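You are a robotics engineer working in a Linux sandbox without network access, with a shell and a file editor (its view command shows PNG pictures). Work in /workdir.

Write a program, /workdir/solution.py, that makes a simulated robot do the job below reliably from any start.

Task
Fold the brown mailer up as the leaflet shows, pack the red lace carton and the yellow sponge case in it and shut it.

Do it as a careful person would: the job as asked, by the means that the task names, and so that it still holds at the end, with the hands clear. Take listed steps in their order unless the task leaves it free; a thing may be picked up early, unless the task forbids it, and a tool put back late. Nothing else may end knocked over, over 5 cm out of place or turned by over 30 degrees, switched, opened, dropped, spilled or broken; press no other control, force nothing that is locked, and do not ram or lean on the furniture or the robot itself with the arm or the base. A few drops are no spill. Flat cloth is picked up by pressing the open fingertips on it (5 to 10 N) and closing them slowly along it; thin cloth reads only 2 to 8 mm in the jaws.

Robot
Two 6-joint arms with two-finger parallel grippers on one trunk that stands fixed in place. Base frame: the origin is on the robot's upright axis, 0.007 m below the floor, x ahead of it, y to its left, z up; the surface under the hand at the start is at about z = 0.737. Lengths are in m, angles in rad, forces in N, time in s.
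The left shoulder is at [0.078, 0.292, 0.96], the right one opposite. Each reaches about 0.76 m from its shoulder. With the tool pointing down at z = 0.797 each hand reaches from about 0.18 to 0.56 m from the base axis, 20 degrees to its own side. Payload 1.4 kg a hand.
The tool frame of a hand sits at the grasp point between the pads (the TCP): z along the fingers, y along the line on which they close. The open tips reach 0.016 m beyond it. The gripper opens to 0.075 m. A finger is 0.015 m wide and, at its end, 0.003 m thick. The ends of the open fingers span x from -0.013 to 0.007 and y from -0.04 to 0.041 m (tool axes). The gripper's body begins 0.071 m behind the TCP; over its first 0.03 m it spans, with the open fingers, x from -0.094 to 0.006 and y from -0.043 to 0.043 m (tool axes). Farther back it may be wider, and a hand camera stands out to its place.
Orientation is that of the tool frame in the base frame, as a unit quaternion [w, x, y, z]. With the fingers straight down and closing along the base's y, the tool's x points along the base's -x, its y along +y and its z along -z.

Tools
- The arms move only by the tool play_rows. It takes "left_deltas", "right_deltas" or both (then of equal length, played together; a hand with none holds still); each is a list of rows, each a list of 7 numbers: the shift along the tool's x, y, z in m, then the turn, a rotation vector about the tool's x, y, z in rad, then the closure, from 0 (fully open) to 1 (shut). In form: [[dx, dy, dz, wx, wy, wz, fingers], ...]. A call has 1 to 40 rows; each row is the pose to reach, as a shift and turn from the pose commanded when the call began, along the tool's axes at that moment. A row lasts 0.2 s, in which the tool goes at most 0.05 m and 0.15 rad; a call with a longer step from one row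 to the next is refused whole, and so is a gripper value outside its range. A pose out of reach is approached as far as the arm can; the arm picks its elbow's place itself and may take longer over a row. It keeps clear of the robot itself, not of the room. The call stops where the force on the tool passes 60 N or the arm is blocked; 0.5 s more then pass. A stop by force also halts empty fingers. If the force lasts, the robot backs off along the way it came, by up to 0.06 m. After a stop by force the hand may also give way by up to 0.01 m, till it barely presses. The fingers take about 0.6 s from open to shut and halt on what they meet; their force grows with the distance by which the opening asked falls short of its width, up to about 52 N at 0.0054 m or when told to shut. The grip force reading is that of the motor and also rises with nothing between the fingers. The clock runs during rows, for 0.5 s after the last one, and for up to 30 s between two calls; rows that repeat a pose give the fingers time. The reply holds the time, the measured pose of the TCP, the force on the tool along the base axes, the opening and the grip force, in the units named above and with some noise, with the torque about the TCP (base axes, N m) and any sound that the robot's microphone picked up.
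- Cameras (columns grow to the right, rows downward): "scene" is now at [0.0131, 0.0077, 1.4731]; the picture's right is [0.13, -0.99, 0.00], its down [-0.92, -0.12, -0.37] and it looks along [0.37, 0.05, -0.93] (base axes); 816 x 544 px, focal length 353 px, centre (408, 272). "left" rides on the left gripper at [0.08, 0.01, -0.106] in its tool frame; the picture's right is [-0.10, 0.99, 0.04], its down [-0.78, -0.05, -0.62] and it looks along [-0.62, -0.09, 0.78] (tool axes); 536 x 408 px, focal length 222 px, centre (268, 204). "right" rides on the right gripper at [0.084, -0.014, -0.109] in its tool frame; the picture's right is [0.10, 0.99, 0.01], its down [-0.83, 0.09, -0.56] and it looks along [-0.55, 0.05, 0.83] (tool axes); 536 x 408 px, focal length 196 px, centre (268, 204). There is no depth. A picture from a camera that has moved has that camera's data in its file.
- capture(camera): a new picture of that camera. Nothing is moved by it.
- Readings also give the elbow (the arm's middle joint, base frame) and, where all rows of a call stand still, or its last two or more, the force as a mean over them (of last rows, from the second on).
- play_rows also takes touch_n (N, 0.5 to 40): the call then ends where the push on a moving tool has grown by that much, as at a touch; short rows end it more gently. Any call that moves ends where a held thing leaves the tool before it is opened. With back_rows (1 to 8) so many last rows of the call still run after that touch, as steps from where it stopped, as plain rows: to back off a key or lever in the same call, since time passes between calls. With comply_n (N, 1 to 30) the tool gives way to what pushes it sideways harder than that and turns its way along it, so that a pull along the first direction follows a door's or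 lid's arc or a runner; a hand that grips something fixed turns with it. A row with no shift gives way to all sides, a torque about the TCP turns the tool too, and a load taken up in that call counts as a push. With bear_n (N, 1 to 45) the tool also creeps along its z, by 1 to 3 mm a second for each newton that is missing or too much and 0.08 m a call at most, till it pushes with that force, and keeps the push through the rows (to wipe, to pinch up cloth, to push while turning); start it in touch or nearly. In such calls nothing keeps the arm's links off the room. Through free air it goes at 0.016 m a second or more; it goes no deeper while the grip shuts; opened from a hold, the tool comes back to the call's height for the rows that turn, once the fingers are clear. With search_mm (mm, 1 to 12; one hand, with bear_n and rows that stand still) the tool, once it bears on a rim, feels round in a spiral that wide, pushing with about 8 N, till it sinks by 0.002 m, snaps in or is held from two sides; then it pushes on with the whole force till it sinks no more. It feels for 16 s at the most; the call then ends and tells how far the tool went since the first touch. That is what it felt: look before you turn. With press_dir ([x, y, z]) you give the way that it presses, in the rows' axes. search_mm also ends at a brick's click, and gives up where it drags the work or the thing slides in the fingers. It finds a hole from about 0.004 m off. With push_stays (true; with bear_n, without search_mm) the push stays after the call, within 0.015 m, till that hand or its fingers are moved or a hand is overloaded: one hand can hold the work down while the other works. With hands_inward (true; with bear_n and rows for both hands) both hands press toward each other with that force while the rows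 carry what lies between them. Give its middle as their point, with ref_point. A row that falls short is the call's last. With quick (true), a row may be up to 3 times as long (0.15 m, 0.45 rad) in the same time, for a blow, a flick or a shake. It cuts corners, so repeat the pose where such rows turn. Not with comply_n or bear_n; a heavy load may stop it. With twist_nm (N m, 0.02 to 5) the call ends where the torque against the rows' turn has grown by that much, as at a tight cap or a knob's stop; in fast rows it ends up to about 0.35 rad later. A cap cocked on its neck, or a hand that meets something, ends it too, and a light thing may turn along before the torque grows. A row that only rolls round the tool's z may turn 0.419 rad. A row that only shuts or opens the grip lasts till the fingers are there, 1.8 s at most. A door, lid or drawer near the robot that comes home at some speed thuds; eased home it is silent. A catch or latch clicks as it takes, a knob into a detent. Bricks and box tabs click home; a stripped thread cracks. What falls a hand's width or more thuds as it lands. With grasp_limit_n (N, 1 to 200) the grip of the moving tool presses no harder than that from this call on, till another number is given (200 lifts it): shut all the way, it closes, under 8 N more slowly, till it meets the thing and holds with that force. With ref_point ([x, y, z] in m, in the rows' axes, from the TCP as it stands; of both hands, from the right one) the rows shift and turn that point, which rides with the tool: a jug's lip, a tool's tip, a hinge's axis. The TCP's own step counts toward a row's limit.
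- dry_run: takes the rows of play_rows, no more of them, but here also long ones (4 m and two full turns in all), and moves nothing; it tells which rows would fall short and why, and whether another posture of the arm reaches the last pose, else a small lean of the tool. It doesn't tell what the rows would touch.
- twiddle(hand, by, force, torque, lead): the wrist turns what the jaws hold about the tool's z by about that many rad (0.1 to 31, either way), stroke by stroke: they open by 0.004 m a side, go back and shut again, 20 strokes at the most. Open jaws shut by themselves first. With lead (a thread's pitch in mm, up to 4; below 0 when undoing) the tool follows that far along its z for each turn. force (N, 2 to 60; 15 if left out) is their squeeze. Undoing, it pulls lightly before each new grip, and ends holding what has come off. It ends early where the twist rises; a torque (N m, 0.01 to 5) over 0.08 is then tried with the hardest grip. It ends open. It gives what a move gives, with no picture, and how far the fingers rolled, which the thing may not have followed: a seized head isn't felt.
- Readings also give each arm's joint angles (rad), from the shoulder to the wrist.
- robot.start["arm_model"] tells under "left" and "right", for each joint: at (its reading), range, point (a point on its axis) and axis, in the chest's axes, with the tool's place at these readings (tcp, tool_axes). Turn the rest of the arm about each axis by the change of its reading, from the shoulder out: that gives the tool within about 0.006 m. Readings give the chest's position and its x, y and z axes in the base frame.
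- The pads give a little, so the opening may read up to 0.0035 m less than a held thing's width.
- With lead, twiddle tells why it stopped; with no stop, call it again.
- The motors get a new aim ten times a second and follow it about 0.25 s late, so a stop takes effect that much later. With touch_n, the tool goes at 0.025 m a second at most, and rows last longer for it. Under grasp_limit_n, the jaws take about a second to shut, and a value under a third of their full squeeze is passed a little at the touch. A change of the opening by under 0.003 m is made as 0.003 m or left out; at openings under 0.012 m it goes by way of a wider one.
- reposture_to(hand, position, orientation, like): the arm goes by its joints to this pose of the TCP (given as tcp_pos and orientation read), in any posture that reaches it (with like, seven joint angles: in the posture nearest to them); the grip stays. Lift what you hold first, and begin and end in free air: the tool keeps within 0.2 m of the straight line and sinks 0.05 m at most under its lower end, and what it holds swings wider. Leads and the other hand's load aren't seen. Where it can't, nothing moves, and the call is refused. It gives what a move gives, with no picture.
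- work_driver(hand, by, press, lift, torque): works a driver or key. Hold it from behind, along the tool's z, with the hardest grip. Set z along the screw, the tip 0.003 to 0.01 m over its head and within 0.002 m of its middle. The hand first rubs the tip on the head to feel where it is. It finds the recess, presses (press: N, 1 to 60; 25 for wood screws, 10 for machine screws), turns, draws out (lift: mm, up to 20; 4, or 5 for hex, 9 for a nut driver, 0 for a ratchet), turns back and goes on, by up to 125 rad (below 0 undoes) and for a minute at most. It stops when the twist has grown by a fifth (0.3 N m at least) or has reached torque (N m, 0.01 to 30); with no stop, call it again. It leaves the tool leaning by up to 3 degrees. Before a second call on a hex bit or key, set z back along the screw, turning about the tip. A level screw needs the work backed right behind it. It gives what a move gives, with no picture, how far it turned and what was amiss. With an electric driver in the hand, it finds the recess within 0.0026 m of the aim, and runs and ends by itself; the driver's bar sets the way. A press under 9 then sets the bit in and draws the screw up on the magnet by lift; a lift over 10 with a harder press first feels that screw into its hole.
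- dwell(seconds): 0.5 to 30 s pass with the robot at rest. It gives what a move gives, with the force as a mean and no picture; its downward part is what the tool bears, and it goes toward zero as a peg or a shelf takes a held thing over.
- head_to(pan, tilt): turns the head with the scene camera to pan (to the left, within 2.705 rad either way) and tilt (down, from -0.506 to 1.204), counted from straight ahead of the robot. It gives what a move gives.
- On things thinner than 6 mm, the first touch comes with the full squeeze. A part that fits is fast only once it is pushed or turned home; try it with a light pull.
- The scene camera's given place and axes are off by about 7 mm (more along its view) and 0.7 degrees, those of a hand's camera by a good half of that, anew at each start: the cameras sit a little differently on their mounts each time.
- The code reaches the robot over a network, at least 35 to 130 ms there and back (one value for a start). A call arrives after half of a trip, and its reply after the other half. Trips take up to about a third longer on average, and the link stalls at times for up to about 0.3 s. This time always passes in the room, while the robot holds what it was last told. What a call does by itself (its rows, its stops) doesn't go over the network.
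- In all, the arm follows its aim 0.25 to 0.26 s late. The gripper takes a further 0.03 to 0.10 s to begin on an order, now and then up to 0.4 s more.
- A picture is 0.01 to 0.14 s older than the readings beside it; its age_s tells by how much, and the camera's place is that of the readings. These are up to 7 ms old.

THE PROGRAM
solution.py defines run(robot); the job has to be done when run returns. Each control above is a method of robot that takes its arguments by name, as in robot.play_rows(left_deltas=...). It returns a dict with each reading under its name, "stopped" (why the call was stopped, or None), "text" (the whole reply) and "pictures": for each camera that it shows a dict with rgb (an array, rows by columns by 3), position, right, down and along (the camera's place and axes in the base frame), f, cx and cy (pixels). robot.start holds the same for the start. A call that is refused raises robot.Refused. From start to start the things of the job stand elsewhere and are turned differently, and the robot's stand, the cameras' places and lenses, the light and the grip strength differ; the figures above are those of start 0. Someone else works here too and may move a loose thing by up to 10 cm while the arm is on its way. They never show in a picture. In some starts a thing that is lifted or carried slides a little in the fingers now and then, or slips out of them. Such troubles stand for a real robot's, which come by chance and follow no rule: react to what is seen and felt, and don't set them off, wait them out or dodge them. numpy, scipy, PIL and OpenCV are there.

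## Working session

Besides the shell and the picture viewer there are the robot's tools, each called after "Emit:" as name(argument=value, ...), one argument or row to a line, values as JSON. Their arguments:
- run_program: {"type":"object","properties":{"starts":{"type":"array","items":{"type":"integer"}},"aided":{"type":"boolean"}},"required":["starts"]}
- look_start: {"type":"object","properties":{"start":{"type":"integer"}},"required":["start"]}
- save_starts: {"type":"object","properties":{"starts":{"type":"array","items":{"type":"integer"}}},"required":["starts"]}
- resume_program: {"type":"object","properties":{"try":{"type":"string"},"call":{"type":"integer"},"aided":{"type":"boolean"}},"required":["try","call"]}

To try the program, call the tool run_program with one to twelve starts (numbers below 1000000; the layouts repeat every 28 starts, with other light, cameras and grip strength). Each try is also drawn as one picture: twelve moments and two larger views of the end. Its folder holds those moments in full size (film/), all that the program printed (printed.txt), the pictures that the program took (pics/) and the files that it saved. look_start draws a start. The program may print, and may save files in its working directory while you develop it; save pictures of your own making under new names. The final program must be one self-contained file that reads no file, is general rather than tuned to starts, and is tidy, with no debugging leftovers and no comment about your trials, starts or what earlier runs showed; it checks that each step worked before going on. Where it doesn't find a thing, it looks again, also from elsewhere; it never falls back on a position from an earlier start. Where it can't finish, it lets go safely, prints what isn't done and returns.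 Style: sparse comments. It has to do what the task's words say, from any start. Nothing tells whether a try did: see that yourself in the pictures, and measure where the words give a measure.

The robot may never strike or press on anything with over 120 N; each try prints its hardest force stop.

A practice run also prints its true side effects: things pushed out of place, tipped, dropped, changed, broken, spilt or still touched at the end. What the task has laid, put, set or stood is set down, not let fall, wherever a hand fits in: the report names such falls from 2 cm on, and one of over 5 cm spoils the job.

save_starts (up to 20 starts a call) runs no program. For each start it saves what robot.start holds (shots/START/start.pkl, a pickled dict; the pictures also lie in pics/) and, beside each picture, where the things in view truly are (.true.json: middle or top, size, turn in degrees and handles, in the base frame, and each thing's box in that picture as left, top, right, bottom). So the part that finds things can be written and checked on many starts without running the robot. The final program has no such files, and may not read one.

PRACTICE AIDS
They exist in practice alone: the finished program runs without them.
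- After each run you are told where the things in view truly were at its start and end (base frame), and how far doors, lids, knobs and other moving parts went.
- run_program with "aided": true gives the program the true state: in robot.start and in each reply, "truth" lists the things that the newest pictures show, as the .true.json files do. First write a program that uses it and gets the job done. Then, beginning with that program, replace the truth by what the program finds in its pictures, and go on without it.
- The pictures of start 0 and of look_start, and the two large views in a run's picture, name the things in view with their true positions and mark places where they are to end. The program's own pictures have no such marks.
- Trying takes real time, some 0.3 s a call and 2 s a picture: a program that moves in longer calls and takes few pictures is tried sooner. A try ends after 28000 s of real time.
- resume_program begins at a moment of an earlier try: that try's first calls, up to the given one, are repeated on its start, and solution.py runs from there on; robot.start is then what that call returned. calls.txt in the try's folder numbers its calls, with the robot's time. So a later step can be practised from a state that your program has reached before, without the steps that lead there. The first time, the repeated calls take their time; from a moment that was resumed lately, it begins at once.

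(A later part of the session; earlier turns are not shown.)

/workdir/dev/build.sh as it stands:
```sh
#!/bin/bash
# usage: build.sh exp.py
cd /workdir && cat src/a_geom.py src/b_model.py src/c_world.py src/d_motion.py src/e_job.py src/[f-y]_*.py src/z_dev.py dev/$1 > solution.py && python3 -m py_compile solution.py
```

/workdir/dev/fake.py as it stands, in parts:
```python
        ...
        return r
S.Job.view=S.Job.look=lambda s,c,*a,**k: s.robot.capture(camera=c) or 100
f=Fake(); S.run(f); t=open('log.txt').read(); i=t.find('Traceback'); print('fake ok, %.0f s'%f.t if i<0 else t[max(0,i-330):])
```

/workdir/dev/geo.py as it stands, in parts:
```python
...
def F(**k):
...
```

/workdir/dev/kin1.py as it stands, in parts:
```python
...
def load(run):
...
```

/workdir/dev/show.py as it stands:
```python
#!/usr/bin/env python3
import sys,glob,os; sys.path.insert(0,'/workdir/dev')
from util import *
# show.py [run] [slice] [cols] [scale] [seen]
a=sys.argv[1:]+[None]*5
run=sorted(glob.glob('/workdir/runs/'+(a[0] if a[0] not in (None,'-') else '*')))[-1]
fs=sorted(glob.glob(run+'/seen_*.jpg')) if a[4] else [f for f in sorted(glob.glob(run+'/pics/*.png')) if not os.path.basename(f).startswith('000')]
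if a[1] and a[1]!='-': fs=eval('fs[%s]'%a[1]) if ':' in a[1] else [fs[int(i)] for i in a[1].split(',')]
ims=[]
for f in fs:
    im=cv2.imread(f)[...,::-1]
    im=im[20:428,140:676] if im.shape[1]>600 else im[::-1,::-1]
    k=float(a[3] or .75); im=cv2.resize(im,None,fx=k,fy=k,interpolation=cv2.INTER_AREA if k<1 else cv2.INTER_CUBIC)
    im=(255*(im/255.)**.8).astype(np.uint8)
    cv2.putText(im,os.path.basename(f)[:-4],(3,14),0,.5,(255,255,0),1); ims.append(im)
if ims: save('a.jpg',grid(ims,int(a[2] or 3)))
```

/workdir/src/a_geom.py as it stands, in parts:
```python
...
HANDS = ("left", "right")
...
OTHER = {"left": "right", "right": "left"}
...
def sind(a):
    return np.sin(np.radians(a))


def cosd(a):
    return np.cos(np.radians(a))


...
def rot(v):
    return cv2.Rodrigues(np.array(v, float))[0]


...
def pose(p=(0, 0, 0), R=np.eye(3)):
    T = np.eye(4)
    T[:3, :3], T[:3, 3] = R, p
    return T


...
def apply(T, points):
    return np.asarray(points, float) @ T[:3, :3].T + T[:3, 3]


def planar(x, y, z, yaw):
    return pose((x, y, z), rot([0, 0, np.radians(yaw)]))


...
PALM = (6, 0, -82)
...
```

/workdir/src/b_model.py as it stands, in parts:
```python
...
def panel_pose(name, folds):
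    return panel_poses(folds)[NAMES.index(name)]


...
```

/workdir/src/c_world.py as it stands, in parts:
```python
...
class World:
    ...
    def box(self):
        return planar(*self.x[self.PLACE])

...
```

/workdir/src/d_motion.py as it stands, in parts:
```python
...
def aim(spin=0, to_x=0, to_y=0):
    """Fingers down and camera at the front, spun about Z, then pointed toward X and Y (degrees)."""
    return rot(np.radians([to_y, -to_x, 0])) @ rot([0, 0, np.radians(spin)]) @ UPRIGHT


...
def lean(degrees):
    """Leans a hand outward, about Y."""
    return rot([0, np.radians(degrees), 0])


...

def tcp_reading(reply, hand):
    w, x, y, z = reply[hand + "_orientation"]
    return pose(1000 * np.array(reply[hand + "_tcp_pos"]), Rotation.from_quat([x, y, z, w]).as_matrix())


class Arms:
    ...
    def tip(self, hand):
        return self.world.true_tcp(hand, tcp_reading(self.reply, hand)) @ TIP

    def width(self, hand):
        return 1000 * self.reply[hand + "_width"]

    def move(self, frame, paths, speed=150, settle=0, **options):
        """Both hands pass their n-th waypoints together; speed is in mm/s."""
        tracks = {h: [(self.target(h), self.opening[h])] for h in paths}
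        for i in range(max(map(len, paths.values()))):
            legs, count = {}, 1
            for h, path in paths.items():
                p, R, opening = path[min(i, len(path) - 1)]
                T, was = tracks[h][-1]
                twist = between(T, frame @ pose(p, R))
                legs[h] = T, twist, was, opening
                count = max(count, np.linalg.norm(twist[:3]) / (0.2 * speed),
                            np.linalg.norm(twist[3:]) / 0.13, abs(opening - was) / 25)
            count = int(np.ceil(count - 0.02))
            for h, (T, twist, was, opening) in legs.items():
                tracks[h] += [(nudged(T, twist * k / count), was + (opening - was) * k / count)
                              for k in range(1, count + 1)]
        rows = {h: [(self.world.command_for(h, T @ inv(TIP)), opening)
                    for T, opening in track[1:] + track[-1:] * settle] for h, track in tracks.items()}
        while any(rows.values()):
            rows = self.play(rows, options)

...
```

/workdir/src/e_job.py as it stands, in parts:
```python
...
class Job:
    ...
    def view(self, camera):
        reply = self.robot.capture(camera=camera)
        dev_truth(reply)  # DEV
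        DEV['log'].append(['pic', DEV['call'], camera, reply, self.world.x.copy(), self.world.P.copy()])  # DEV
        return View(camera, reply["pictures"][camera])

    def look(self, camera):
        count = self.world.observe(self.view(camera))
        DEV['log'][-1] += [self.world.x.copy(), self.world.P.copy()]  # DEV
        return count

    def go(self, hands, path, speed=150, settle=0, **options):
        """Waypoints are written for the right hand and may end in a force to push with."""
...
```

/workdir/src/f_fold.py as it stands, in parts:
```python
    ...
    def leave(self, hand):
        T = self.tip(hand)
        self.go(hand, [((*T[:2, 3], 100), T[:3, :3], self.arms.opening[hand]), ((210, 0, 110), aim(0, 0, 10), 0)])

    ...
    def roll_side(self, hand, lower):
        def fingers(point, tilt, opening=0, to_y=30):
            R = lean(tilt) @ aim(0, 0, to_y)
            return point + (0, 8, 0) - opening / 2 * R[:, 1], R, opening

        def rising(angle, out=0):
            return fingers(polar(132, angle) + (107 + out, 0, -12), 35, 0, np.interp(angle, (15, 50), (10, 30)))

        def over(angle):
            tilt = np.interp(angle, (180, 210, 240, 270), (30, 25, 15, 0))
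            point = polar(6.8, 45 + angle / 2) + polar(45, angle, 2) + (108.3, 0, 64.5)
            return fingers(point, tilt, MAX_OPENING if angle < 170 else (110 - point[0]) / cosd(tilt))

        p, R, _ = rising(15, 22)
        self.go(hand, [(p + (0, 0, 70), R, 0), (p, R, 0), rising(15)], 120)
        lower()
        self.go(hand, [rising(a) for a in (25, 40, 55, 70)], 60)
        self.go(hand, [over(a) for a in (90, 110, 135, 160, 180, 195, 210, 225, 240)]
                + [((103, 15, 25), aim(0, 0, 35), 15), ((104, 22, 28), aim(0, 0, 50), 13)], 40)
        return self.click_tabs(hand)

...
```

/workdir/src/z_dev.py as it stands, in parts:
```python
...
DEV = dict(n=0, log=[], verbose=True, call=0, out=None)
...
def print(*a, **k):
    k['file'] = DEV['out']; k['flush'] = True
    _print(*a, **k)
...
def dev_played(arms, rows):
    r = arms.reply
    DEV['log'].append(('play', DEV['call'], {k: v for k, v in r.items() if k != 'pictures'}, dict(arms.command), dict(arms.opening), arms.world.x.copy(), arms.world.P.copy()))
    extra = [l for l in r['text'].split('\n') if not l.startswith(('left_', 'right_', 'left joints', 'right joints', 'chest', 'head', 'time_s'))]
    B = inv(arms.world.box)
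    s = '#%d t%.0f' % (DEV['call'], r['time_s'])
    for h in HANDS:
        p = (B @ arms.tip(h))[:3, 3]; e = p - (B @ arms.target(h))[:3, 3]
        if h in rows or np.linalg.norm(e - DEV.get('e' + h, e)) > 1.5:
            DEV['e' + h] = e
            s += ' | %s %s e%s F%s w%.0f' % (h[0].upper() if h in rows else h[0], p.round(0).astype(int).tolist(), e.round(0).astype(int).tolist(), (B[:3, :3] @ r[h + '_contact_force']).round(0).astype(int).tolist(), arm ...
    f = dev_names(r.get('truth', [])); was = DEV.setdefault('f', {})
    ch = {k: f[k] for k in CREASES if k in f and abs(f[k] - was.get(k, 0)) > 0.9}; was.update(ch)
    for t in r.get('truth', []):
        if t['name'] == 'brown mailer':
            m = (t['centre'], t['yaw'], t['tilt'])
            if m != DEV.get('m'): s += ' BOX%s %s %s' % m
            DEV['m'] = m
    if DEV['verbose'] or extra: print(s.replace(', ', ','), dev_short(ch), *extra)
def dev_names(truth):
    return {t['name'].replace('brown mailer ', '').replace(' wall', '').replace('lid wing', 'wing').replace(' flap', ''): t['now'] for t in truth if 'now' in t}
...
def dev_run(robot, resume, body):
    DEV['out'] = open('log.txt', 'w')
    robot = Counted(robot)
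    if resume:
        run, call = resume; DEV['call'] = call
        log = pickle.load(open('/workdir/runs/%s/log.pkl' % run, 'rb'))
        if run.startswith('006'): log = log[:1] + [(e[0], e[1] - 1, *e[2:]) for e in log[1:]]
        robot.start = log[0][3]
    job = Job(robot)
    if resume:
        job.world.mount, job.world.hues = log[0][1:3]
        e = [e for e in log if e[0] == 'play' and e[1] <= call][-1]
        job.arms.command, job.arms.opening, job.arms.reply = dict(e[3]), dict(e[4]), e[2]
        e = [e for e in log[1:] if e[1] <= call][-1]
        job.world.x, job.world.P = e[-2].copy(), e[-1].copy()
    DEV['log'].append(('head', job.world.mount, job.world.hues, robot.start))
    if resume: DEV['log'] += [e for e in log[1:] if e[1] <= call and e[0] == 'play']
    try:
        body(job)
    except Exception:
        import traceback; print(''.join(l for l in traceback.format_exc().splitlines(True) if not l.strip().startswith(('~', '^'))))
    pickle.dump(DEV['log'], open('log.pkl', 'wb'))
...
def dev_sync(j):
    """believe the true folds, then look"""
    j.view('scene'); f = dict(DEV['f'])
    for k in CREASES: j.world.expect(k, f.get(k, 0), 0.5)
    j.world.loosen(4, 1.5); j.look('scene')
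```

```bash
cd /workdir; dev/log; python3 dev/show.py - 1: 3 .9
```

```text
/workdir/runs/046_start13
#130 t305 | L [-110,36,41] e[-1,2,3] F[1,2,1] w2 BOX[0.387,0.013,0.745] -95.0 6 back=85 Lfe=84 Lbe=90 Louter=6 Rfe=83
#131 t308 | R [235,8,23] e[0,0,1] F[1,-1,3] w0 BOX[0.387,0.014,0.745] -95.0 6 front=80
#132 t308 | L [-106,35,41] e[-1,1,2] F[-2,-1,1] w2 BOX[0.387,0.013,0.735] -95.0 1 Louter=1 Rbe=84 Router=9 Rtop=4 Rinner=4
#133 t310 | L [-105,34,38] e[6,17,23] F[-2,-4,13] w2 BOX[0.387,0.013,0.734] -95.0 0 
#134 t312 | R [155,9,110] e[3,1,-2] F[2,-1,1] w0 BOX[0.387,0.013,0.733] -95.0 0 Rbe=85 Router=59 Rtop=14 Rinner=8
#135 t318 | R [103,19,26] e[-1,-3,-2] F[0,-1,3] w14 BOX[0.389,0.013,0.733] -95.0 0 Rfe=90 Rbe=90 Router=90 Rtop=62 Rinner=110
#136 t320 | l [-106,37,41] e[4,20,26] F[-1,-1,4] w2 | R [103,21,24] e[-10,11,18] F[1,0,1] w13 BOX[0.39,0.013,0.734] -95.0 0 Rinner=112 stopped in row 3 (right hand): the held thing left the tool; the commanded pose is now the measured one
#137 t321 | L [-104,35,38] e[6,18,22] F[-1,-2,10] w2 | R [104,19,16] e[-9,9,10] F[5,-8,22] w13 BOX[0.389,0.013,0.733] -95.0 0 Rtop=68 Rinner=108
#138 t324 | R [107,16,11] e[-15,20,22] F[7,-12,47] w10 Rbe=91
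#139 t326 | R [107,17,11] e[-15,21,22] F[4,-13,39] w12 
#140 t327 | R [107,17,11] e[-16,23,24] F[8,-13,44] w11 Rfe=91
#141 t329 | R [107,17,11] e[-17,23,24] F[5,-15,42] w12 Rbe=90 Rtop=70
#142 t330 | R [108,17,10] e[-17,25,26] F[8,-18,45] w9 BOX[0.39,0.013,0.733] -95.0 0 Rfe=90 Rtop=73
#143 t332 | R [107,18,9] e[-18,26,25] F[2,-12,36] w12 back=86 Rtop=90 Rinner=90 heard: click, click
#144 t335 | R [106,9,24] e[1,1,-1] F[2,-3,1] w22 Rinner=89
True
#145 t336 | L [-105,36,41] e[0,2,2] F[1,2,-5] w2 BOX[0.39,0.013,0.734] -95.0 0 
#146 t338 | L [-106,37,41] e[-1,3,2] F[0,0,0] w40 BOX[0.391,0.012,0.733] -94.0 0 Lbe=87
#147 t341 | L [-209,0,108] e[1,0,-2] F[-2,-6,0] w0 front=88
#148 t342 | R [105,9,25] e[0,1,0] F[-2,0,3] w9 BOX[0.392,0.011,0.733] -94.0 0 Rinner=90
#149 t343 | R [109,9,25] e[1,1,0] F[-2,1,1] w9 BOX[0.393,0.01,0.745] -95.0 6 
#150 t346 | L [-233,7,19] e[1,-1,-3] F[-1,2,1] w0 
#151 t346 | R [105,8,25] e[0,0,0] F[4,-3,2] w9 BOX[0.393,0.011,0.734] -95.0 0 Louter=9 Ltop=5 Linner=4
#152 t347 | R [105,7,24] e[-6,12,7] F[2,-2,12] w9 
#153 t350 | L [-154,8,108] e[-2,0,-5] F[-1,0,-2] w0 BOX[0.393,0.011,0.733] -95.0 0 Lfe=87 Louter=61 Ltop=8 Linner=8
#154 t356 | L [-98,19,26] e[6,-3,-2] F[-4,-8,16] w22 BOX[0.397,0.009,0.733] -96.0 0 Lfe=90 Lbe=90 Louter=90 Ltop=96 Linner=65
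#155 t358 | L [-100,20,20] e[12,13,16] F[-4,-24,36] w20 | r [106,9,23] e[-5,14,7] F[1,1,9] w9 BOX[0.399,0.008,0.733] -97.0 0 Ltop=89 Linner=74
#156 t360 | L [-96,25,26] e[23,35,38] F[-4,-7,14] w19 | r [108,12,25] e[-3,17,8] F[1,1,0] w9 BOX[0.402,0.006,0.733] -98.0 0 Ltop=81 Linner=85 stops so far: 1, the hardest at 61 N stopped in row 6 (left hand): the force on the tool passed its limit at 61 N (the
Traceback (most recent call last):
  File "solution.py", line 811, in dev_run
    body(job)
  File "solution.py", line 844, in body
    print(j.roll_side('left',lambda:(j.go('right',[((105,8,25),R,0)],50),j.go('right',[((105,8,25),R,0,(0,0,-12))],50))))
  File "solution.py", line 715, in roll_side
    return self.click_tabs(hand)
  File "solution.py", line 725, in click_tabs
    self.go(hand, [((105, 22, ridge), R, opening, (0, 0, -push), PALM)], 20, 4)
  File "solution.py", line 575, in go
    self.arms.move(np.eye(4), paths, speed, settle, **options)
  File "solution.py", line 519, in move
    rows = self.play(rows, options)
  File "solution.py", line 541, in play
    raise Failed("a move fell short: " + str(stop or "out of reach"))
<run_path>.Failed: a move fell short: stopped in row 6 (left hand): the force on the tool passed its limit at 61 N (the readings are from after the stop); the commanded pose is now the measured one
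```

```bash
cd /workdir; python3 - <<'E'
p='src/f_fold.py'; s=open(p).read()
i=s.index('        self.go(hand, [over(a) for a in (90, 110')
s=s[:i]+'''        self.go(hand, [over(a) for a in (90, 110, 135, 160, 180, 195, 210, 225, 240)], 40)
        return self.click_tabs(hand)

    def squeeze_side(self, hand):
        """Brings the inner wall up to the ears; the roll of the jaws lifts its tabs over the floor."""
        R = aim(0, 0, 30)
        for low in (20, 15, 12, 12):
            self.go(hand, [((97, 10, low), lean(-3) @ R, 26), ((104, 10, low + 3), R, 12)], 10)
            self.go(hand, [((105, 10, low + 3), R, 0)], settle=2)
            if self.arms.width(hand) < 12:
                return True
        return False

    def click_tabs(self, hand):
        """The palm bears on the ridge while the jaws work the tabs over their slots."""
        R = aim(0, 0, 50)
        self.arms.heard = ""
        if not self.squeeze_side(hand):
            return False
        self.go(hand, [((105, 10, 22), aim(0, 0, 30), 13), ((105, 22, 30), R, 13)], 40)
        self.go(hand, [((105, 22, 19), R, 13, (0, 0, -10), PALM)], 20)
        ridge = self.tip(hand)[2, 3]
        for push in (30, 36, 42):
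            for opening, force in ((0, 5), (8.5, 5), (8.5, push), (12, push), (0, push), (12, push)):
                if "click" not in self.arms.heard:
                    self.go(hand, [((105, 22, ridge), R, opening, (0, 0, -force), PALM)], 30, 3)
        self.go(hand, [((105, 22, ridge), R, 16, (0, 0, -30), PALM)], 30, 3)
        self.go(hand, [((105, 22, 28), R, 22), ((105, 8, 25), aim(0, 0, 30), 22)], 40)
        return "click" in self.arms.heard
'''
open(p,'w').write(s)
E
python3 - <<'E'
import json,glob,collections
c=collections.Counter()
for f in glob.glob('/workdir/shots/*/pics/*scene*.true.json'):
    d=json.load(open(f)); d=d if isinstance(d,list) else d.get('things',d)
    for t in d:
        if 'carton' in t['name'] or 'case' in t['name']: c[(t['name'],tuple(t['size']),t['tilt'])]+=1
print(c)
E
cat > dev/x.py <<'E'
def body(j):
    j.world.x[j.world.PLACE]+=[8,-2,0,0]
    print(j.click_tabs('left'))
    R=aim(0,0,30)
    j.go('right',[((105,8,25),R,0)],50); j.go('right',[((105,8,25),R,22)])
    j.leave('left'); j.leave('right')
    DEV['f'].update({h+' '+n:90 for h in HANDS for n in ('front ear','back ear','outer','top','inner')})
    dev_sync(j); j.look('left'); j.look('right')
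    z=j.world.box[2,3]
    for hand,item,spot in (('right',planar(406,-316,z,-24),planar(58,8,3,90)),('left',planar(410,410,z,-15),planar(-30,4,3,0))):
        G=pose((0,0,8),aim(-90)@rot([0,0,0])); G=pose((0,0,8),rot([0,np.radians(-25),0])@aim(-90))
        def at(F,up,w): T=F@pose((0,0,up))@G; return T[:3,3],T[:3,:3],w
        mv=lambda path,speed=150,settle=0,**k: j.arms.move(np.eye(4),{hand:path},speed,settle,**k)
        mv([at(item,70,75)],150,2); j.view(hand)
        mv([at(item,0,75)],80)
        mv([at(item,0,0)],80,5,grasp_limit_n=12)
        mv([at(item,110,0)],120); j.view(hand)
        S=j.world.box@spot
        mv([at(S,110,0)],150); j.view(hand)
        mv([at(S,20,0),at(S,0,0)],60)
        mv([at(S,0,58)],60,2,grasp_limit_n=200)
        mv([at(S,100,58)],100); j.view(hand); j.leave(hand)
    j.view('scene')
def run(robot): dev_run(robot, ('046_start13',154), body)
E
dev/build.sh x.py; python3 dev/fake.py
```

```text
Counter({('red lace carton', (0.11, 0.046, 0.018), 0): 28, ('yellow sponge case', (0.096, 0.048, 0.018), 0): 28})
fake ok, 93 s
```

Emit:
resume_program(
  try="046_start13",
  call=154,
  aided=true,
)

```text
start 13: the program ran to its end; ended at 370 s after 7 calls; force stops 1, the hardest at 61 N; side effects: mailer right side is still touched; mailer right inner is still touched; mailer left side is still touched; mailer left inner is still touched; mailer left roll is still touched; picture: runs/047_start13/film.png
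truly, at the start (base frame, m): brown mailer middle [0.386, 0.013, 0.733], turned -95.0 degrees; red lace carton middle [0.41, 0.41, 0.741], turned 165.0 degrees; brown mailer inside top [0.39, 0.013, 0.735], turned -95.0 degrees; yellow sponge case middle [0.406, -0.316, 0.741], turned -24.0 degrees; brown mailer right front ear middle [0.278, -0.113, 0.733], turned to -0.0 degrees (shut 90.0, open 0.0); brown mailer left wall top middle [0.402, 0.187, 0.733], turned to 0.0 degrees (shut 90.0, open 0.0); brown mailer left outer wall middle [0.399, 0.152, 0.733], turned to 0.0 degrees (shut 90.0, open 0.0); brown mailer left front ear middle [0.302, 0.156, 0.733], turned to -0.0 degrees (shut 90.0, open 0.0); brown mailer right outer wall middle [0.374, -0.126, 0.733], turned to 0.0 degrees (shut 90.0, open 0.0); brown mailer left inner wall middle [0.405, 0.221, 0.733], turned to 0.0 degrees (shut 90.0, open 0.0); brown mailer right wall top middle [0.371, -0.161, 0.733], turned to 0.0 degrees (shut 90.0, open 0.0); brown mailer right inner wall middle [0.368, -0.195, 0.733], turned to 0.0 degrees (shut 90.0, open 0.0); brown mailer front wall middle [0.289, 0.022, 0.733], turned to 0.0 degrees (shut 90.0, open 0.0); brown mailer left back ear middle [0.495, 0.139, 0.733], turned to 0.0 degrees (shut 90.0, open 0.0); brown mailer right back ear middle [0.471, -0.13, 0.733], turned to 0.0 degrees (shut 90.0, open 0.0); brown mailer back wall middle [0.484, 0.004, 0.733], turned to -0.0 degrees (shut 90.0, open 0.0)
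truly, at the end (base frame, m): brown mailer middle [0.398, 0.008, 0.733], turned -97.0 degrees; brown mailer inside top [0.402, 0.008, 0.735], turned -97.0 degrees; yellow sponge case middle [0.406, -0.316, 0.741], turned -24.0 degrees; brown mailer left outer wall middle [0.411, 0.116, 0.765], turned to 90.4 degrees (shut 90.0, open 0.0); brown mailer left inner wall middle [0.41, 0.109, 0.765], turned to 89.5 degrees (shut 90.0, open 0.0); brown mailer right inner wall middle [0.386, -0.093, 0.765], turned to 90.0 degrees (shut 90.0, open 0.0); brown mailer right outer wall middle [0.385, -0.099, 0.765], turned to 90.2 degrees (shut 90.0, open 0.0); brown mailer right wall top middle [0.386, -0.096, 0.796], turned to 90.5 degrees (shut 90.0, open 0.0); brown mailer right front ear middle [0.348, -0.092, 0.765], turned to 89.8 degrees (shut 90.0, open 0.0); brown mailer left wall top middle [0.41, 0.112, 0.796], turned to 91.0 degrees (shut 90.0, open 0.0); brown mailer left back ear middle [0.448, 0.108, 0.765], turned to 90.0 degrees (shut 90.0, open 0.0); brown mailer left front ear middle [0.373, 0.117, 0.765], turned to 90.0 degrees (shut 90.0, open 0.0); brown mailer front wall middle [0.331, 0.016, 0.765], turned to 87.4 degrees (shut 90.0, open 0.0); brown mailer right lid wing middle [0.457, -0.12, 0.863], turned to -0.0 degrees (shut 90.0, open 0.0); brown mailer back wall middle [0.466, 0.0, 0.765], turned to 87.1 degrees (shut 90.0, open 0.0); brown mailer left lid wing middle [0.485, 0.119, 0.863], turned to 0.0 degrees (shut 90.0, open 0.0)
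truly, parts that move: brown mailer right front ear turns from 90 (shut) to 0 (open) degrees: -0 at the start, -0 to 90.9 on the way, 89.8 at the end; brown mailer left wall top turns from 90 (shut) to 0 (open) degrees: 0 at the start, -0.1 to 95.6 on the way, 91 at the end; brown mailer left outer wall turns from 90 (shut) to 0 (open) degrees: 0 at the start, 0 to 90.4 on the way, 90.4 at the end; brown mailer left front ear turns from 90 (shut) to 0 (open) degrees: -0 at the start, -0 to 90.7 on the way, 90 at the end; brown mailer right outer wall turns from 90 (shut) to 0 (open) degrees: 0 at the start, 0 to 90.5 on the way, 90.2 at the end; brown mailer left inner wall turns from 90 (shut) to 0 (open) degrees: 0 at the start, 0 to 111.1 on the way, 89.5 at the end; brown mailer right wall top turns from 90 (shut) to 0 (open) degrees: 0 at the start, -0.1 to 90.5 on the way, 90.5 at the end; brown mailer right inner wall turns from 90 (shut) to 0 (open) degrees: 0 at the start, 0 to 112 on the way, 90 at the end
```

```bash
cd /workdir; dev/log | grep -v TRUE; python3 dev/show.py - 3: 3 .7
```

```text
/workdir/runs/047_start13
#155 t359 | L [-101,12,21] e[3,2,-2] F[1,3,-4] w13 BOX[0.398,0.009,0.733] -97.0 0 front=88 Lfe=90 Lbe=90 Louter=90 Ltop=70 Linner=105 Rfe=90 Rbe=90 Router=90 Rtop=90 Rinner=90
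#156 t360 | L [-104,12,21] e[1,2,-2] F[1,2,-1] w8 Linner=111
#157 t361 | L [-103,13,22] e[2,-9,-8] F[0,-2,3] w14 BOX[0.397,0.009,0.733] -97.0 0 back=86 Ltop=71 Linner=103
#158 t363 | L [-104,15,15] e[5,3,6] F[-5,-18,34] w14 BOX[0.398,0.009,0.733] -97.0 0 
#159 t365 | L [-106,14,13] e[2,-3,3] F[-10,-20,48] w10 Ltop=69 Linner=110
#160 t368 | L [-104,17,20] e[3,0,10] F[-1,-3,3] w9 BOX[0.398,0.008,0.733] -97.0 0 Linner=111
#161 t370 | L [-105,19,17] e[12,27,32] F[-3,-10,26] w9 Ltop=91 Linner=90 heard: click, click stops so far: 1, the hardest at 61 N stopped in row 8 (left hand): the force on the tool passed its limit at 61 N (the readings are from after the stop); the commanded
Traceback (most recent call last):
  File "solution.py", line 823, in dev_run
    body(job)
  File "solution.py", line 847, in body
    print(j.click_tabs('left'))
  File "solution.py", line 738, in click_tabs
    self.go(hand, [((105, 22, ridge), R, opening, (0, 0, -force), PALM)], 30, 3)
  File "solution.py", line 575, in go
    self.arms.move(np.eye(4), paths, speed, settle, **options)
  File "solution.py", line 519, in move
    rows = self.play(rows, options)
  File "solution.py", line 541, in play
    raise Failed("a move fell short: " + str(stop or "out of reach"))
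<run_path>.Failed: a move fell short: stopped in row 8 (left hand): the force on the tool passed its limit at 61 N (the readings are from after the stop); the commanded pose is now the measured one
```

```bash
cd /workdir; python3 - <<'E'
p='src/f_fold.py'; s=open(p).read()
i=s.index('    def click_tabs')
s=s[:i]+'''    def click_tabs(self, hand):
        """The palm bears on the ridge while the jaws work the tabs over their slots."""
        def bearing(opening, push):
            return (105, 22, 26), aim(0, 0, 50), opening, (0, 0, -push), PALM

        self.arms.heard = ""
        if not self.squeeze_side(hand):
            return False
        self.go(hand, [((105, 10, 25), aim(0, 0, 30), 13), ((105, 22, 32), aim(0, 0, 50), 13)], 40)
        push = 5
        for newtons in (28, 35, 41):
            self.go(hand, [bearing(0, push - 20 if push > 20 else 0)], 30, 3)
            for opening in (8.5, 8.5, 8.5, 8.5, 12, 0, 12):
                if "click" not in self.arms.heard:
                    self.go(hand, [bearing(opening, push)], 30, 2)
                    push += np.clip(0.7 * (newtons - self.arms.force(hand)[2]), -10, 14)
        self.go(hand, [bearing(14, push - 5)], 30, 2)
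        self.go(hand, [((105, 22, 32), aim(0, 0, 50), 22), ((105, 8, 25), aim(0, 0, 30), 22)], 40)
        return "click" in self.arms.heard
'''
open(p,'w').write(s)
p='src/d_motion.py'; s=open(p).read()
s=s.replace('''    def move(self''','''    def force(self, hand):
        return np.array(self.reply.get(hand + "_mean force", self.reply[hand + "_contact_force"]))

    def move(self''')
open(p,'w').write(s)
p='dev/x.py'; s=open(p).read()
s=s.replace('''    j.world.x[j.world.PLACE]+=[8,-2,0,0]
    print(j.click_tabs('left'))
''','''    j.go('left', [((105, 22, 32), aim(0, 0, 50), 22), ((105, 8, 25), aim(0, 0, 30), 22)], 40)
''').replace("('046_start13',154)","('047_start13',161)")
open(p,'w').write(s)
E
dev/build.sh x.py; python3 dev/fake.py
```

```text
fake ok, 49 s
```

Emit:
resume_program(
  try="047_start13",
  call=161,
  aided=true,
)

```text
start 13: the program ran to its end; ended at 425 s after 36 calls; force stops 1, the hardest at 61 N; side effects: none; picture: runs/048_start13/film.png
truly, at the start (base frame, m): brown mailer middle [0.386, 0.013, 0.733], turned -95.0 degrees; red lace carton middle [0.41, 0.41, 0.741], turned 165.0 degrees; brown mailer inside top [0.39, 0.013, 0.735], turned -95.0 degrees; yellow sponge case middle [0.406, -0.316, 0.741], turned -24.0 degrees; brown mailer right front ear middle [0.278, -0.113, 0.733], turned to -0.0 degrees (shut 90.0, open 0.0); brown mailer left wall top middle [0.402, 0.187, 0.733], turned to 0.0 degrees (shut 90.0, open 0.0); brown mailer left outer wall middle [0.399, 0.152, 0.733], turned to 0.0 degrees (shut 90.0, open 0.0); brown mailer left front ear middle [0.302, 0.156, 0.733], turned to -0.0 degrees (shut 90.0, open 0.0); brown mailer right outer wall middle [0.374, -0.126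, 0.733], turned to 0.0 degrees (shut 90.0, open 0.0); brown mailer left inner wall middle [0.405, 0.221, 0.733], turned to 0.0 degrees (shut 90.0, open 0.0); brown mailer right wall top middle [0.371, -0.161, 0.733], turned to 0.0 degrees (shut 90.0, open 0.0); brown mailer right inner wall middle [0.368, -0.195, 0.733], turned to 0.0 degrees (shut 90.0, open 0.0); brown mailer front wall middle [0.289, 0.022, 0.733], turned to 0.0 degrees (shut 90.0, open 0.0); brown mailer left back ear middle [0.495, 0.139, 0.733], turned to 0.0 degrees (shut 90.0, open 0.0); brown mailer right back ear middle [0.471, -0.13, 0.733], turned to 0.0 degrees (shut 90.0, open 0.0); brown mailer back wall middle [0.484, 0.004, 0.733], turned to -0.0 degrees (shut 90.0, open 0.0)
truly, at the end (base frame, m): brown mailer middle [0.413, 0.008, 0.733], turned -94.0 degrees; red lace carton middle [0.4, 0.387, 0.741], turned 151.0 degrees; brown mailer inside top [0.417, 0.008, 0.735], turned -94.0 degrees; yellow sponge case middle [0.417, -0.047, 0.744], turned -7.0 degrees; brown mailer left lid wing middle [0.491, 0.124, 0.863], turned to 0.0 degrees (shut 90.0, open 0.0); brown mailer right lid wing middle [0.474, -0.117, 0.863], turned to -0.0 degrees (shut 90.0, open 0.0); brown mailer right wall top middle [0.405, -0.097, 0.796], turned to 89.2 degrees (shut 90.0, open 0.0); brown mailer left wall top middle [0.42, 0.113, 0.796], turned to 91.2 degrees (shut 90.0, open 0.0); brown mailer right outer wall middle [0.405, -0.1, 0.765], turned to 89.6 degrees (shut 90.0, open 0.0); brown mailer right inner wall middle [0.405, -0.093, 0.765], turned to 90.1 degrees (shut 90.0, open 0.0); brown mailer right front ear middle [0.368, -0.094, 0.764], turned to 89.6 degrees (shut 90.0, open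 0.0); brown mailer left outer wall middle [0.42, 0.116, 0.765], turned to 89.6 degrees (shut 90.0, open 0.0); brown mailer right back ear middle [0.442, -0.099, 0.764], turned to 89.6 degrees (shut 90.0, open 0.0); brown mailer left inner wall middle [0.42, 0.109, 0.765], turned to 88.2 degrees (shut 90.0, open 0.0); brown mailer left back ear middle [0.457, 0.11, 0.764], turned to 89.6 degrees (shut 90.0, open 0.0); brown mailer lid middle [0.483, 0.003, 0.861], turned to -1.2 degrees (shut 90.0, open 0.0)
truly, parts that move: brown mailer right front ear turns from 90 (shut) to 0 (open) degrees: -0 at the start, -0 to 89.9 on the way, 89.6 at the end; brown mailer left wall top turns from 90 (shut) to 0 (open) degrees: 0 at the start, 0 to 95.6 on the way, 91.2 at the end; brown mailer left outer wall turns from 90 (shut) to 0 (open) degrees: 0 at the start, 0 to 90.4 on the way, 89.6 at the end; brown mailer left front ear turns from 90 (shut) to 0 (open) degrees: -0 at the start, -0 to 90.7 on the way, 89.6 at the end; brown mailer right outer wall turns from 90 (shut) to 0 (open) degrees: 0 at the start, 0 to 90.3 on the way, 89.6 at the end; brown mailer left inner wall turns from 90 (shut) to 0 (open) degrees: 0 at the start, 0 to 111.1 on the way, 88.2 at the end; brown mailer right wall top turns from 90 (shut) to 0 (open) degrees: 0 at the start, 0 to 90.5 on the way, 89.2 at the end; brown mailer right inner wall turns from 90 (shut) to 0 (open) degrees: 0 at the start, 0 to 90.1 on the way, 90.1 at the end
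```

```bash
cd /workdir; dev/log | grep -v TRUE; python3 dev/show.py - 4: 3 .7
```

```text
/workdir/runs/048_start13
#162 t373 | L [-97,28,52] e[8,20,27] F[-4,-4,2] w20 BOX[0.398,0.008,0.733] -97.0 0 back=88 Lfe=90 Lbe=90 Louter=90 Ltop=91 Linner=88 Rfe=90 Rbe=90 Router=90 Rtop=90 Rinner=90 stops so far: 1, the hardest at 61 N
#163 t374 | R [106,15,29] e[1,7,4] F[3,-3,0] w9 BOX[0.407,0.007,0.736] -96.0 1  stops so far: 1, the hardest at 61 N
#164 t375 | R [102,19,31] e[-3,11,6] F[1,-1,0] w22 BOX[0.408,0.007,0.733] -95.0 0 Rtop=89 stops so far: 1, the hardest at 61 N
#165 t377 | L [-203,9,131] e[7,9,21] F[-1,-4,0] w0 BOX[0.409,0.007,0.733] -96.0 0 front=89 stops so far: 1, the hardest at 61 N
#166 t379 | R [205,7,115] e[-5,7,5] F[2,-4,0] w0 BOX[0.409,0.008,0.733] -96.0 0  stops so far: 1, the hardest at 61 N
  seen 1 scene 310 of 340 [406.5   9.7 734.4 -95.4] front=89 back=89 Lfe=90 Lbe=90 Louter=89 Ltop=91 Linner=88 Rfe=90 Rbe=90 Router=89 Rtop=89 Rinner=90
  seen 2 left 199 of 282 [406.3   9.7 734.3 -95.4] front=89 back=89 Lfe=90 Lbe=90 Louter=89 Ltop=91 Linner=88 Rfe=90 Rbe=90 Router=89 Rtop=89 Rinner=90
  seen 3 right 139 of 182 [406.3   9.7 734.4 -95.4] front=89 back=89 Lfe=90 Lbe=90 Louter=89 Ltop=91 Linner=88 Rfe=90 Rbe=90 Router=89 Rtop=89 Rinner=90
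#171 t382 | R [320,35,84] e[-4,5,6] F[-1,2,0] w75  stops so far: 1, the hardest at 61 N
#173 t383 | R [319,39,15] e[-5,9,7] F[0,0,1] w75  stops so far: 1, the hardest at 61 N
#174 t387 | R [319,39,15] e[-5,8,7] F[0,1,0] w47  stops so far: 1, the hardest at 61 N
#175 t389 | R [324,33,122] e[0,2,4] F[0,-4,-2] w47  stops so far: 1, the hardest at 61 N
#177 t391 | R [55,15,131] e[-3,7,10] F[5,-4,-1] w47 BOX[0.413,0.008,0.733] -94.0 0  stops so far: 1, the hardest at 61 N
#179 t394 | R [53,22,21] e[-5,14,10] F[-3,2,0] w47  stops so far: 1, the hardest at 61 N
#180 t396 | R [53,22,21] e[-5,14,10] F[1,-1,1] w58  stops so far: 1, the hardest at 61 N
#181 t398 | R [56,17,121] e[-2,9,10] F[0,0,-3] w58  stops so far: 1, the hardest at 61 N
#183 t400 | R [207,8,115] e[-3,8,5] F[-1,1,-1] w0  stops so far: 1, the hardest at 61 N
#184 t402 | L [-389,-24,90] e[9,10,12] F[0,-1,1] w75  stops so far: 1, the hardest at 61 N
#186 t404 | L [-388,-15,22] e[11,19,14] F[0,-1,4] w75  stops so far: 1, the hardest at 61 N
#187 t410 | L [-388,-14,21] e[10,20,13] F[0,0,1] w0  stops so far: 1, the hardest at 61 N
#188 t412 | L [-392,-27,128] e[7,7,10] F[1,1,-1] w0  stops so far: 1, the hardest at 61 N
#190 t415 | L [-25,11,150] e[5,7,29] F[-4,-6,-1] w0  stops so far: 1, the hardest at 61 N
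#192 t418 | L [-18,29,43] e[12,25,32] F[0,0,2] w0 BOX[0.413,0.008,0.739] -94.0 5 lid=-2 the left forearm leant on something, up to 12 N stops so far: 1, the hardest at 61 N
#193 t419 | L [-19,25,42] e[11,21,31] F[0,0,1] w58  stops so far: 1, the hardest at 61 N
#194 t421 | L [-25,13,139] e[5,9,28] F[1,1,-2] w58 BOX[0.413,0.008,0.733] -94.0 0  stops so far: 1, the hardest at 61 N
#196 t425 | L [-204,7,133] e[6,7,23] F[1,1,-1] w0  stops so far: 1, the hardest at 61 N
```

View /workdir/pics/a.jpg

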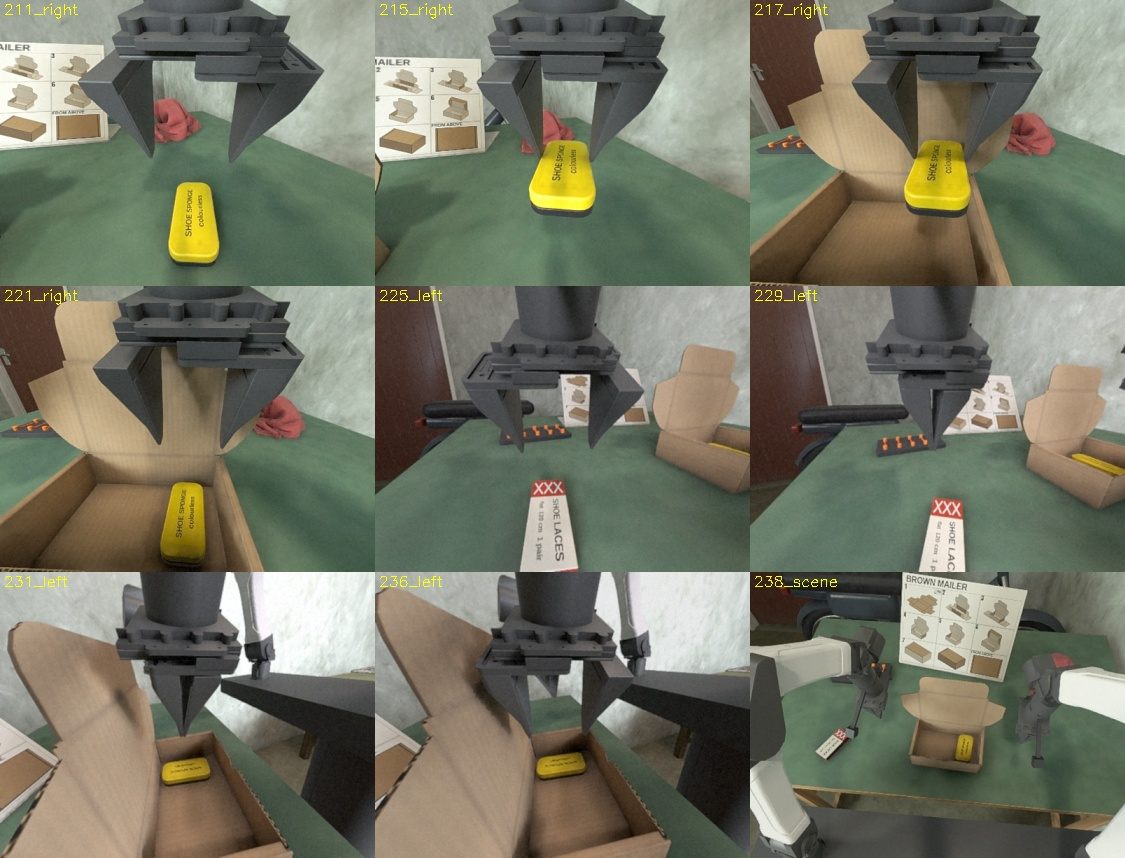

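```bash
cd /workdir; python3 - <<'E'
p='src/z_dev.py'; s=open(p).read()
s=s.replace('''        e = [e for e in log[1:] if e[1] <= call][-1]
''','''        if e[2]['stopped'] or run.startswith('048'): job.arms.command = {h: tcp_reading(e[2], h) for h in HANDS}
        for e in log[1:]:
            if e[1] <= call and e[0] == 'play': DEV.setdefault('f', {}).update(dev_names(e[2].get('truth', [])))
        e = [e for e in log[1:] if e[1] <= call][-1]
''').replace("'head', 'time_s'))]","'head', 'time_s', 'stops so far'))]")
open(p,'w').write(s)
p='src/d_motion.py'; s=open(p).read()
s=s.replace('''def tcp_reading''','''def touching(point, normal, R):
    """Where the shut fingertips have to be to touch a face at a point."""
    x, y, _ = R.T
    return point + 3.5 * x + (7.5 * abs(x @ normal) + 3 * abs(y @ normal)) * normal


def tcp_reading''')
open(p,'w').write(s)
E
cat > src/h_close.py <<'E'

    def pinch(self, hand, p, R, opening=36, approach=60):
        p = np.array(p, float)
        self.go(hand, [(p - approach * R[:, 2], R, opening), (p, R, opening)], 120)
        self.go(hand, [(p, R, 0)], settle=2)

    def release(self, hand, opening=36, retreat=60):
        T = self.tip(hand)
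        p, R = T[:3, 3], T[:3, :3]
        self.go(hand, [(p, R, self.arms.opening[hand]), (p, R, opening), (p, R, opening), (p - retreat * R[:, 2], R, opening)], 100)

    def crease_wing(self, hand, top):
        def finger(angle, radius=45, push=4, gap=1.5):
            R = rot([0, 0, -np.radians(min(angle, 90))]) @ aim(90, -40)
            R = lean(np.interp(angle, (30, 90, 145), (0, 15, 20))) @ R
            normal = np.array([sind(angle), cosd(angle), 0])
            point = (97, 68, 150) + radius * np.array([cosd(angle), -sind(angle), 0]) + gap * normal
            return touching(point, normal, R), R, 0, -push * normal

        self.go(hand, [finger(0, 110, 0, 22), finger(0, 45, 0, 22)])
        self.go(hand, [finger(a) for a in np.linspace(10, 90, 6)], 50)
        self.go(hand, [finger(a) for a in np.linspace(100, top, 5)], 50, 25)
        self.go(hand, [finger(a, push=0) for a in (120, 95, 70)] + [finger(60, 90, 0, 30)], 80)

    def crease_tuck(self, hand, top):
        def holding(lid, tuck):
            T = panel_pose("tuck", {"back": 89, "lid": lid, "tuck": tuck})
            T = T @ pose((15, 290, 1.5), rot([-np.pi / 2, 0, 0]) @ aim(90, -20))
            return T[:3, 3], T[:3, :3], 0

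        self.pinch(hand, *holding(0, 0)[:2], approach=50)
        self.go(hand, [holding(-0.28 * a, a) for a in np.linspace(15, top, 7)], 60, 5)
        self.go(hand, [holding(-18, 80), holding(-8, 55)], 60)
        self.release(hand, retreat=50)

    def on_lid(self, angle, push=3, gap=0, x=45):
        T = panel_pose("lid", {"back": 89, "lid": angle})
        R, normal = aim(90, -35), -T[:3, 2]
        return touching(apply(T, (x, 238, -gap)), normal, R), R, 0, -push * normal

    def on_tuck(self, lid, angle, push=5, gap=0):
        T = panel_pose("tuck", {"back": 89, "lid": lid, "tuck": angle})
        R, normal = aim(0, -15, np.interp(angle, (55, 110), (25, 50))), -T[:3, 2]
        return touching(apply(T, (50, 301, -gap)), normal, R), R, 0, -push * normal
E
cat > dev/x.py <<'E'
def body(j):
    z=j.world.box[2,3]; dev_sync(j)
    for hand,item,spot in (('left',planar(400,387,z,-29),planar(-30,-8,3,0)),):
        G=pose((0,0,8),rot([0,np.radians(-25),0])@aim(-90))
        def at(F,up,w): T=F@pose((0,0,up))@G; return T[:3,3],T[:3,:3],w
        mv=lambda path,speed=150,settle=0,**k: j.arms.move(np.eye(4),{hand:path},speed,settle,**k)
        mv([at(item,70,75),at(item,0,75)],120)
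        mv([at(item,0,0)],80,5,grasp_limit_n=12)
        S=j.world.box@spot
        mv([at(item,110,0),at(S,110,0)],150)
        mv([at(S,20,0),at(S,0,0)],60)
        mv([at(S,0,58)],60,2,grasp_limit_n=200)
        mv([at(S,100,58)],100); j.leave(hand)
    dev_sync(j)
    HIGH=((200,40,260),aim(90,-40),0)
    for hand,top in (('right',135),('left',148)):
        j.go(HANDS,[HIGH])
        j.pinch(OTHER[hand],(70,69,176),aim(90,-40),approach=100)
        j.crease_wing(hand,top); j.view('scene')
        j.release(OTHER[hand],retreat=100)
    j.go('left',[((170,-60,170),aim(90,-45),0)]); j.go('right',[((100,60,290),aim(90,-25),0)])
    dev_sync(j)
    j.pinch('left',(65,-67,45),aim(90,-40))
    j.crease_tuck('right',105); j.view('scene')
    j.go('right',[((90,20,280),aim(90,-35),0),((80,110,240),aim(90,-35),0),j.on_lid(-8,0,20)])
    j.go('right',[j.on_lid(a) for a in (0,10)],50); j.view('scene')
    for a in (20,30,40,50,57): j.go('right',[j.on_lid(a)],40)
    j.view('scene'); j.view('left')
    j.release('left'); j.go('left',[((110,-110,130),aim(45,-25,15),0),j.on_tuck(57,50,0,20)]); j.view('left')
    for a in (65,80,95,112): j.go('left',[j.on_tuck(57,a)],40)
    j.view('left')
    for a in (63,70,75): j.go('right',[j.on_lid(a)],30)
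    j.view('left')
    T=j.tip('left'); j.go('left',[(T[:3,3]+(30,-30,40),T[:3,:3],0)],60)
    for a in (82,90): j.go('right',[j.on_lid(a)],30)
    j.go('right',[j.on_lid(90,15)],30,30)
    j.go('right',[j.on_lid(90,0,60)],30); j.view('left'); j.view('scene')
def run(robot): dev_run(robot, ('048_start13',196), body)
E
sed -i 's/^S.Job.view=/S.dev_sync=lambda j:(j.view(0),j.view(0))\nS.Job.view=/' dev/fake.py
sed -i "s/^        s.T,s.w,s.start,s.t,s.n=.*/&\n        if e[2]['stopped'] or m[1][:3]=='048': s.T={h:S.tcp_reading(e[2],h) for h in S.HANDS}/" dev/fake.py
dev/build.sh x.py; python3 dev/fake.py
```

```text
 | L [-30,-8,11] e[0,0,0] F[0,0,0] w58  
#204 t15 | L [-30,-8,111] e[0,0,0] F[0,0,0] w58  
#205 t19 | L [-210,0,110] e[0,0,0] F[0,0,0] w2  
left [[   0.07    1.     -0.06  465.91]
 [   0.76   -0.09   -0.64  215.34]
 [  -0.64   -0.     -0.77 1006.65]
 [   0.      0.      0.      1.  ]] [ 0.039  0.587  1.007  1.563  0.863 -1.69 ]
Traceback (most recent call last):
  File "/workdir/solution.py", line 882, in dev_run
    body(job)
  File "/workdir/solution.py", line 920, in body
    j.go(HANDS,[HIGH])
  File "/workdir/solution.py", line 584, in go
    self.arms.move(np.eye(4), paths, speed, settle, **options)
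  File "/workdir/solution.py", line 525, in move
    rows = {h: [(self.world.command_for(h, T @ inv(TIP)), opening)
  File "/workdir/solution.py", line 334, in command_for
    raise Failed(f"a pose is out of the {hand} arm's range")
solution.Failed: a pose is out of the left arm's range
```

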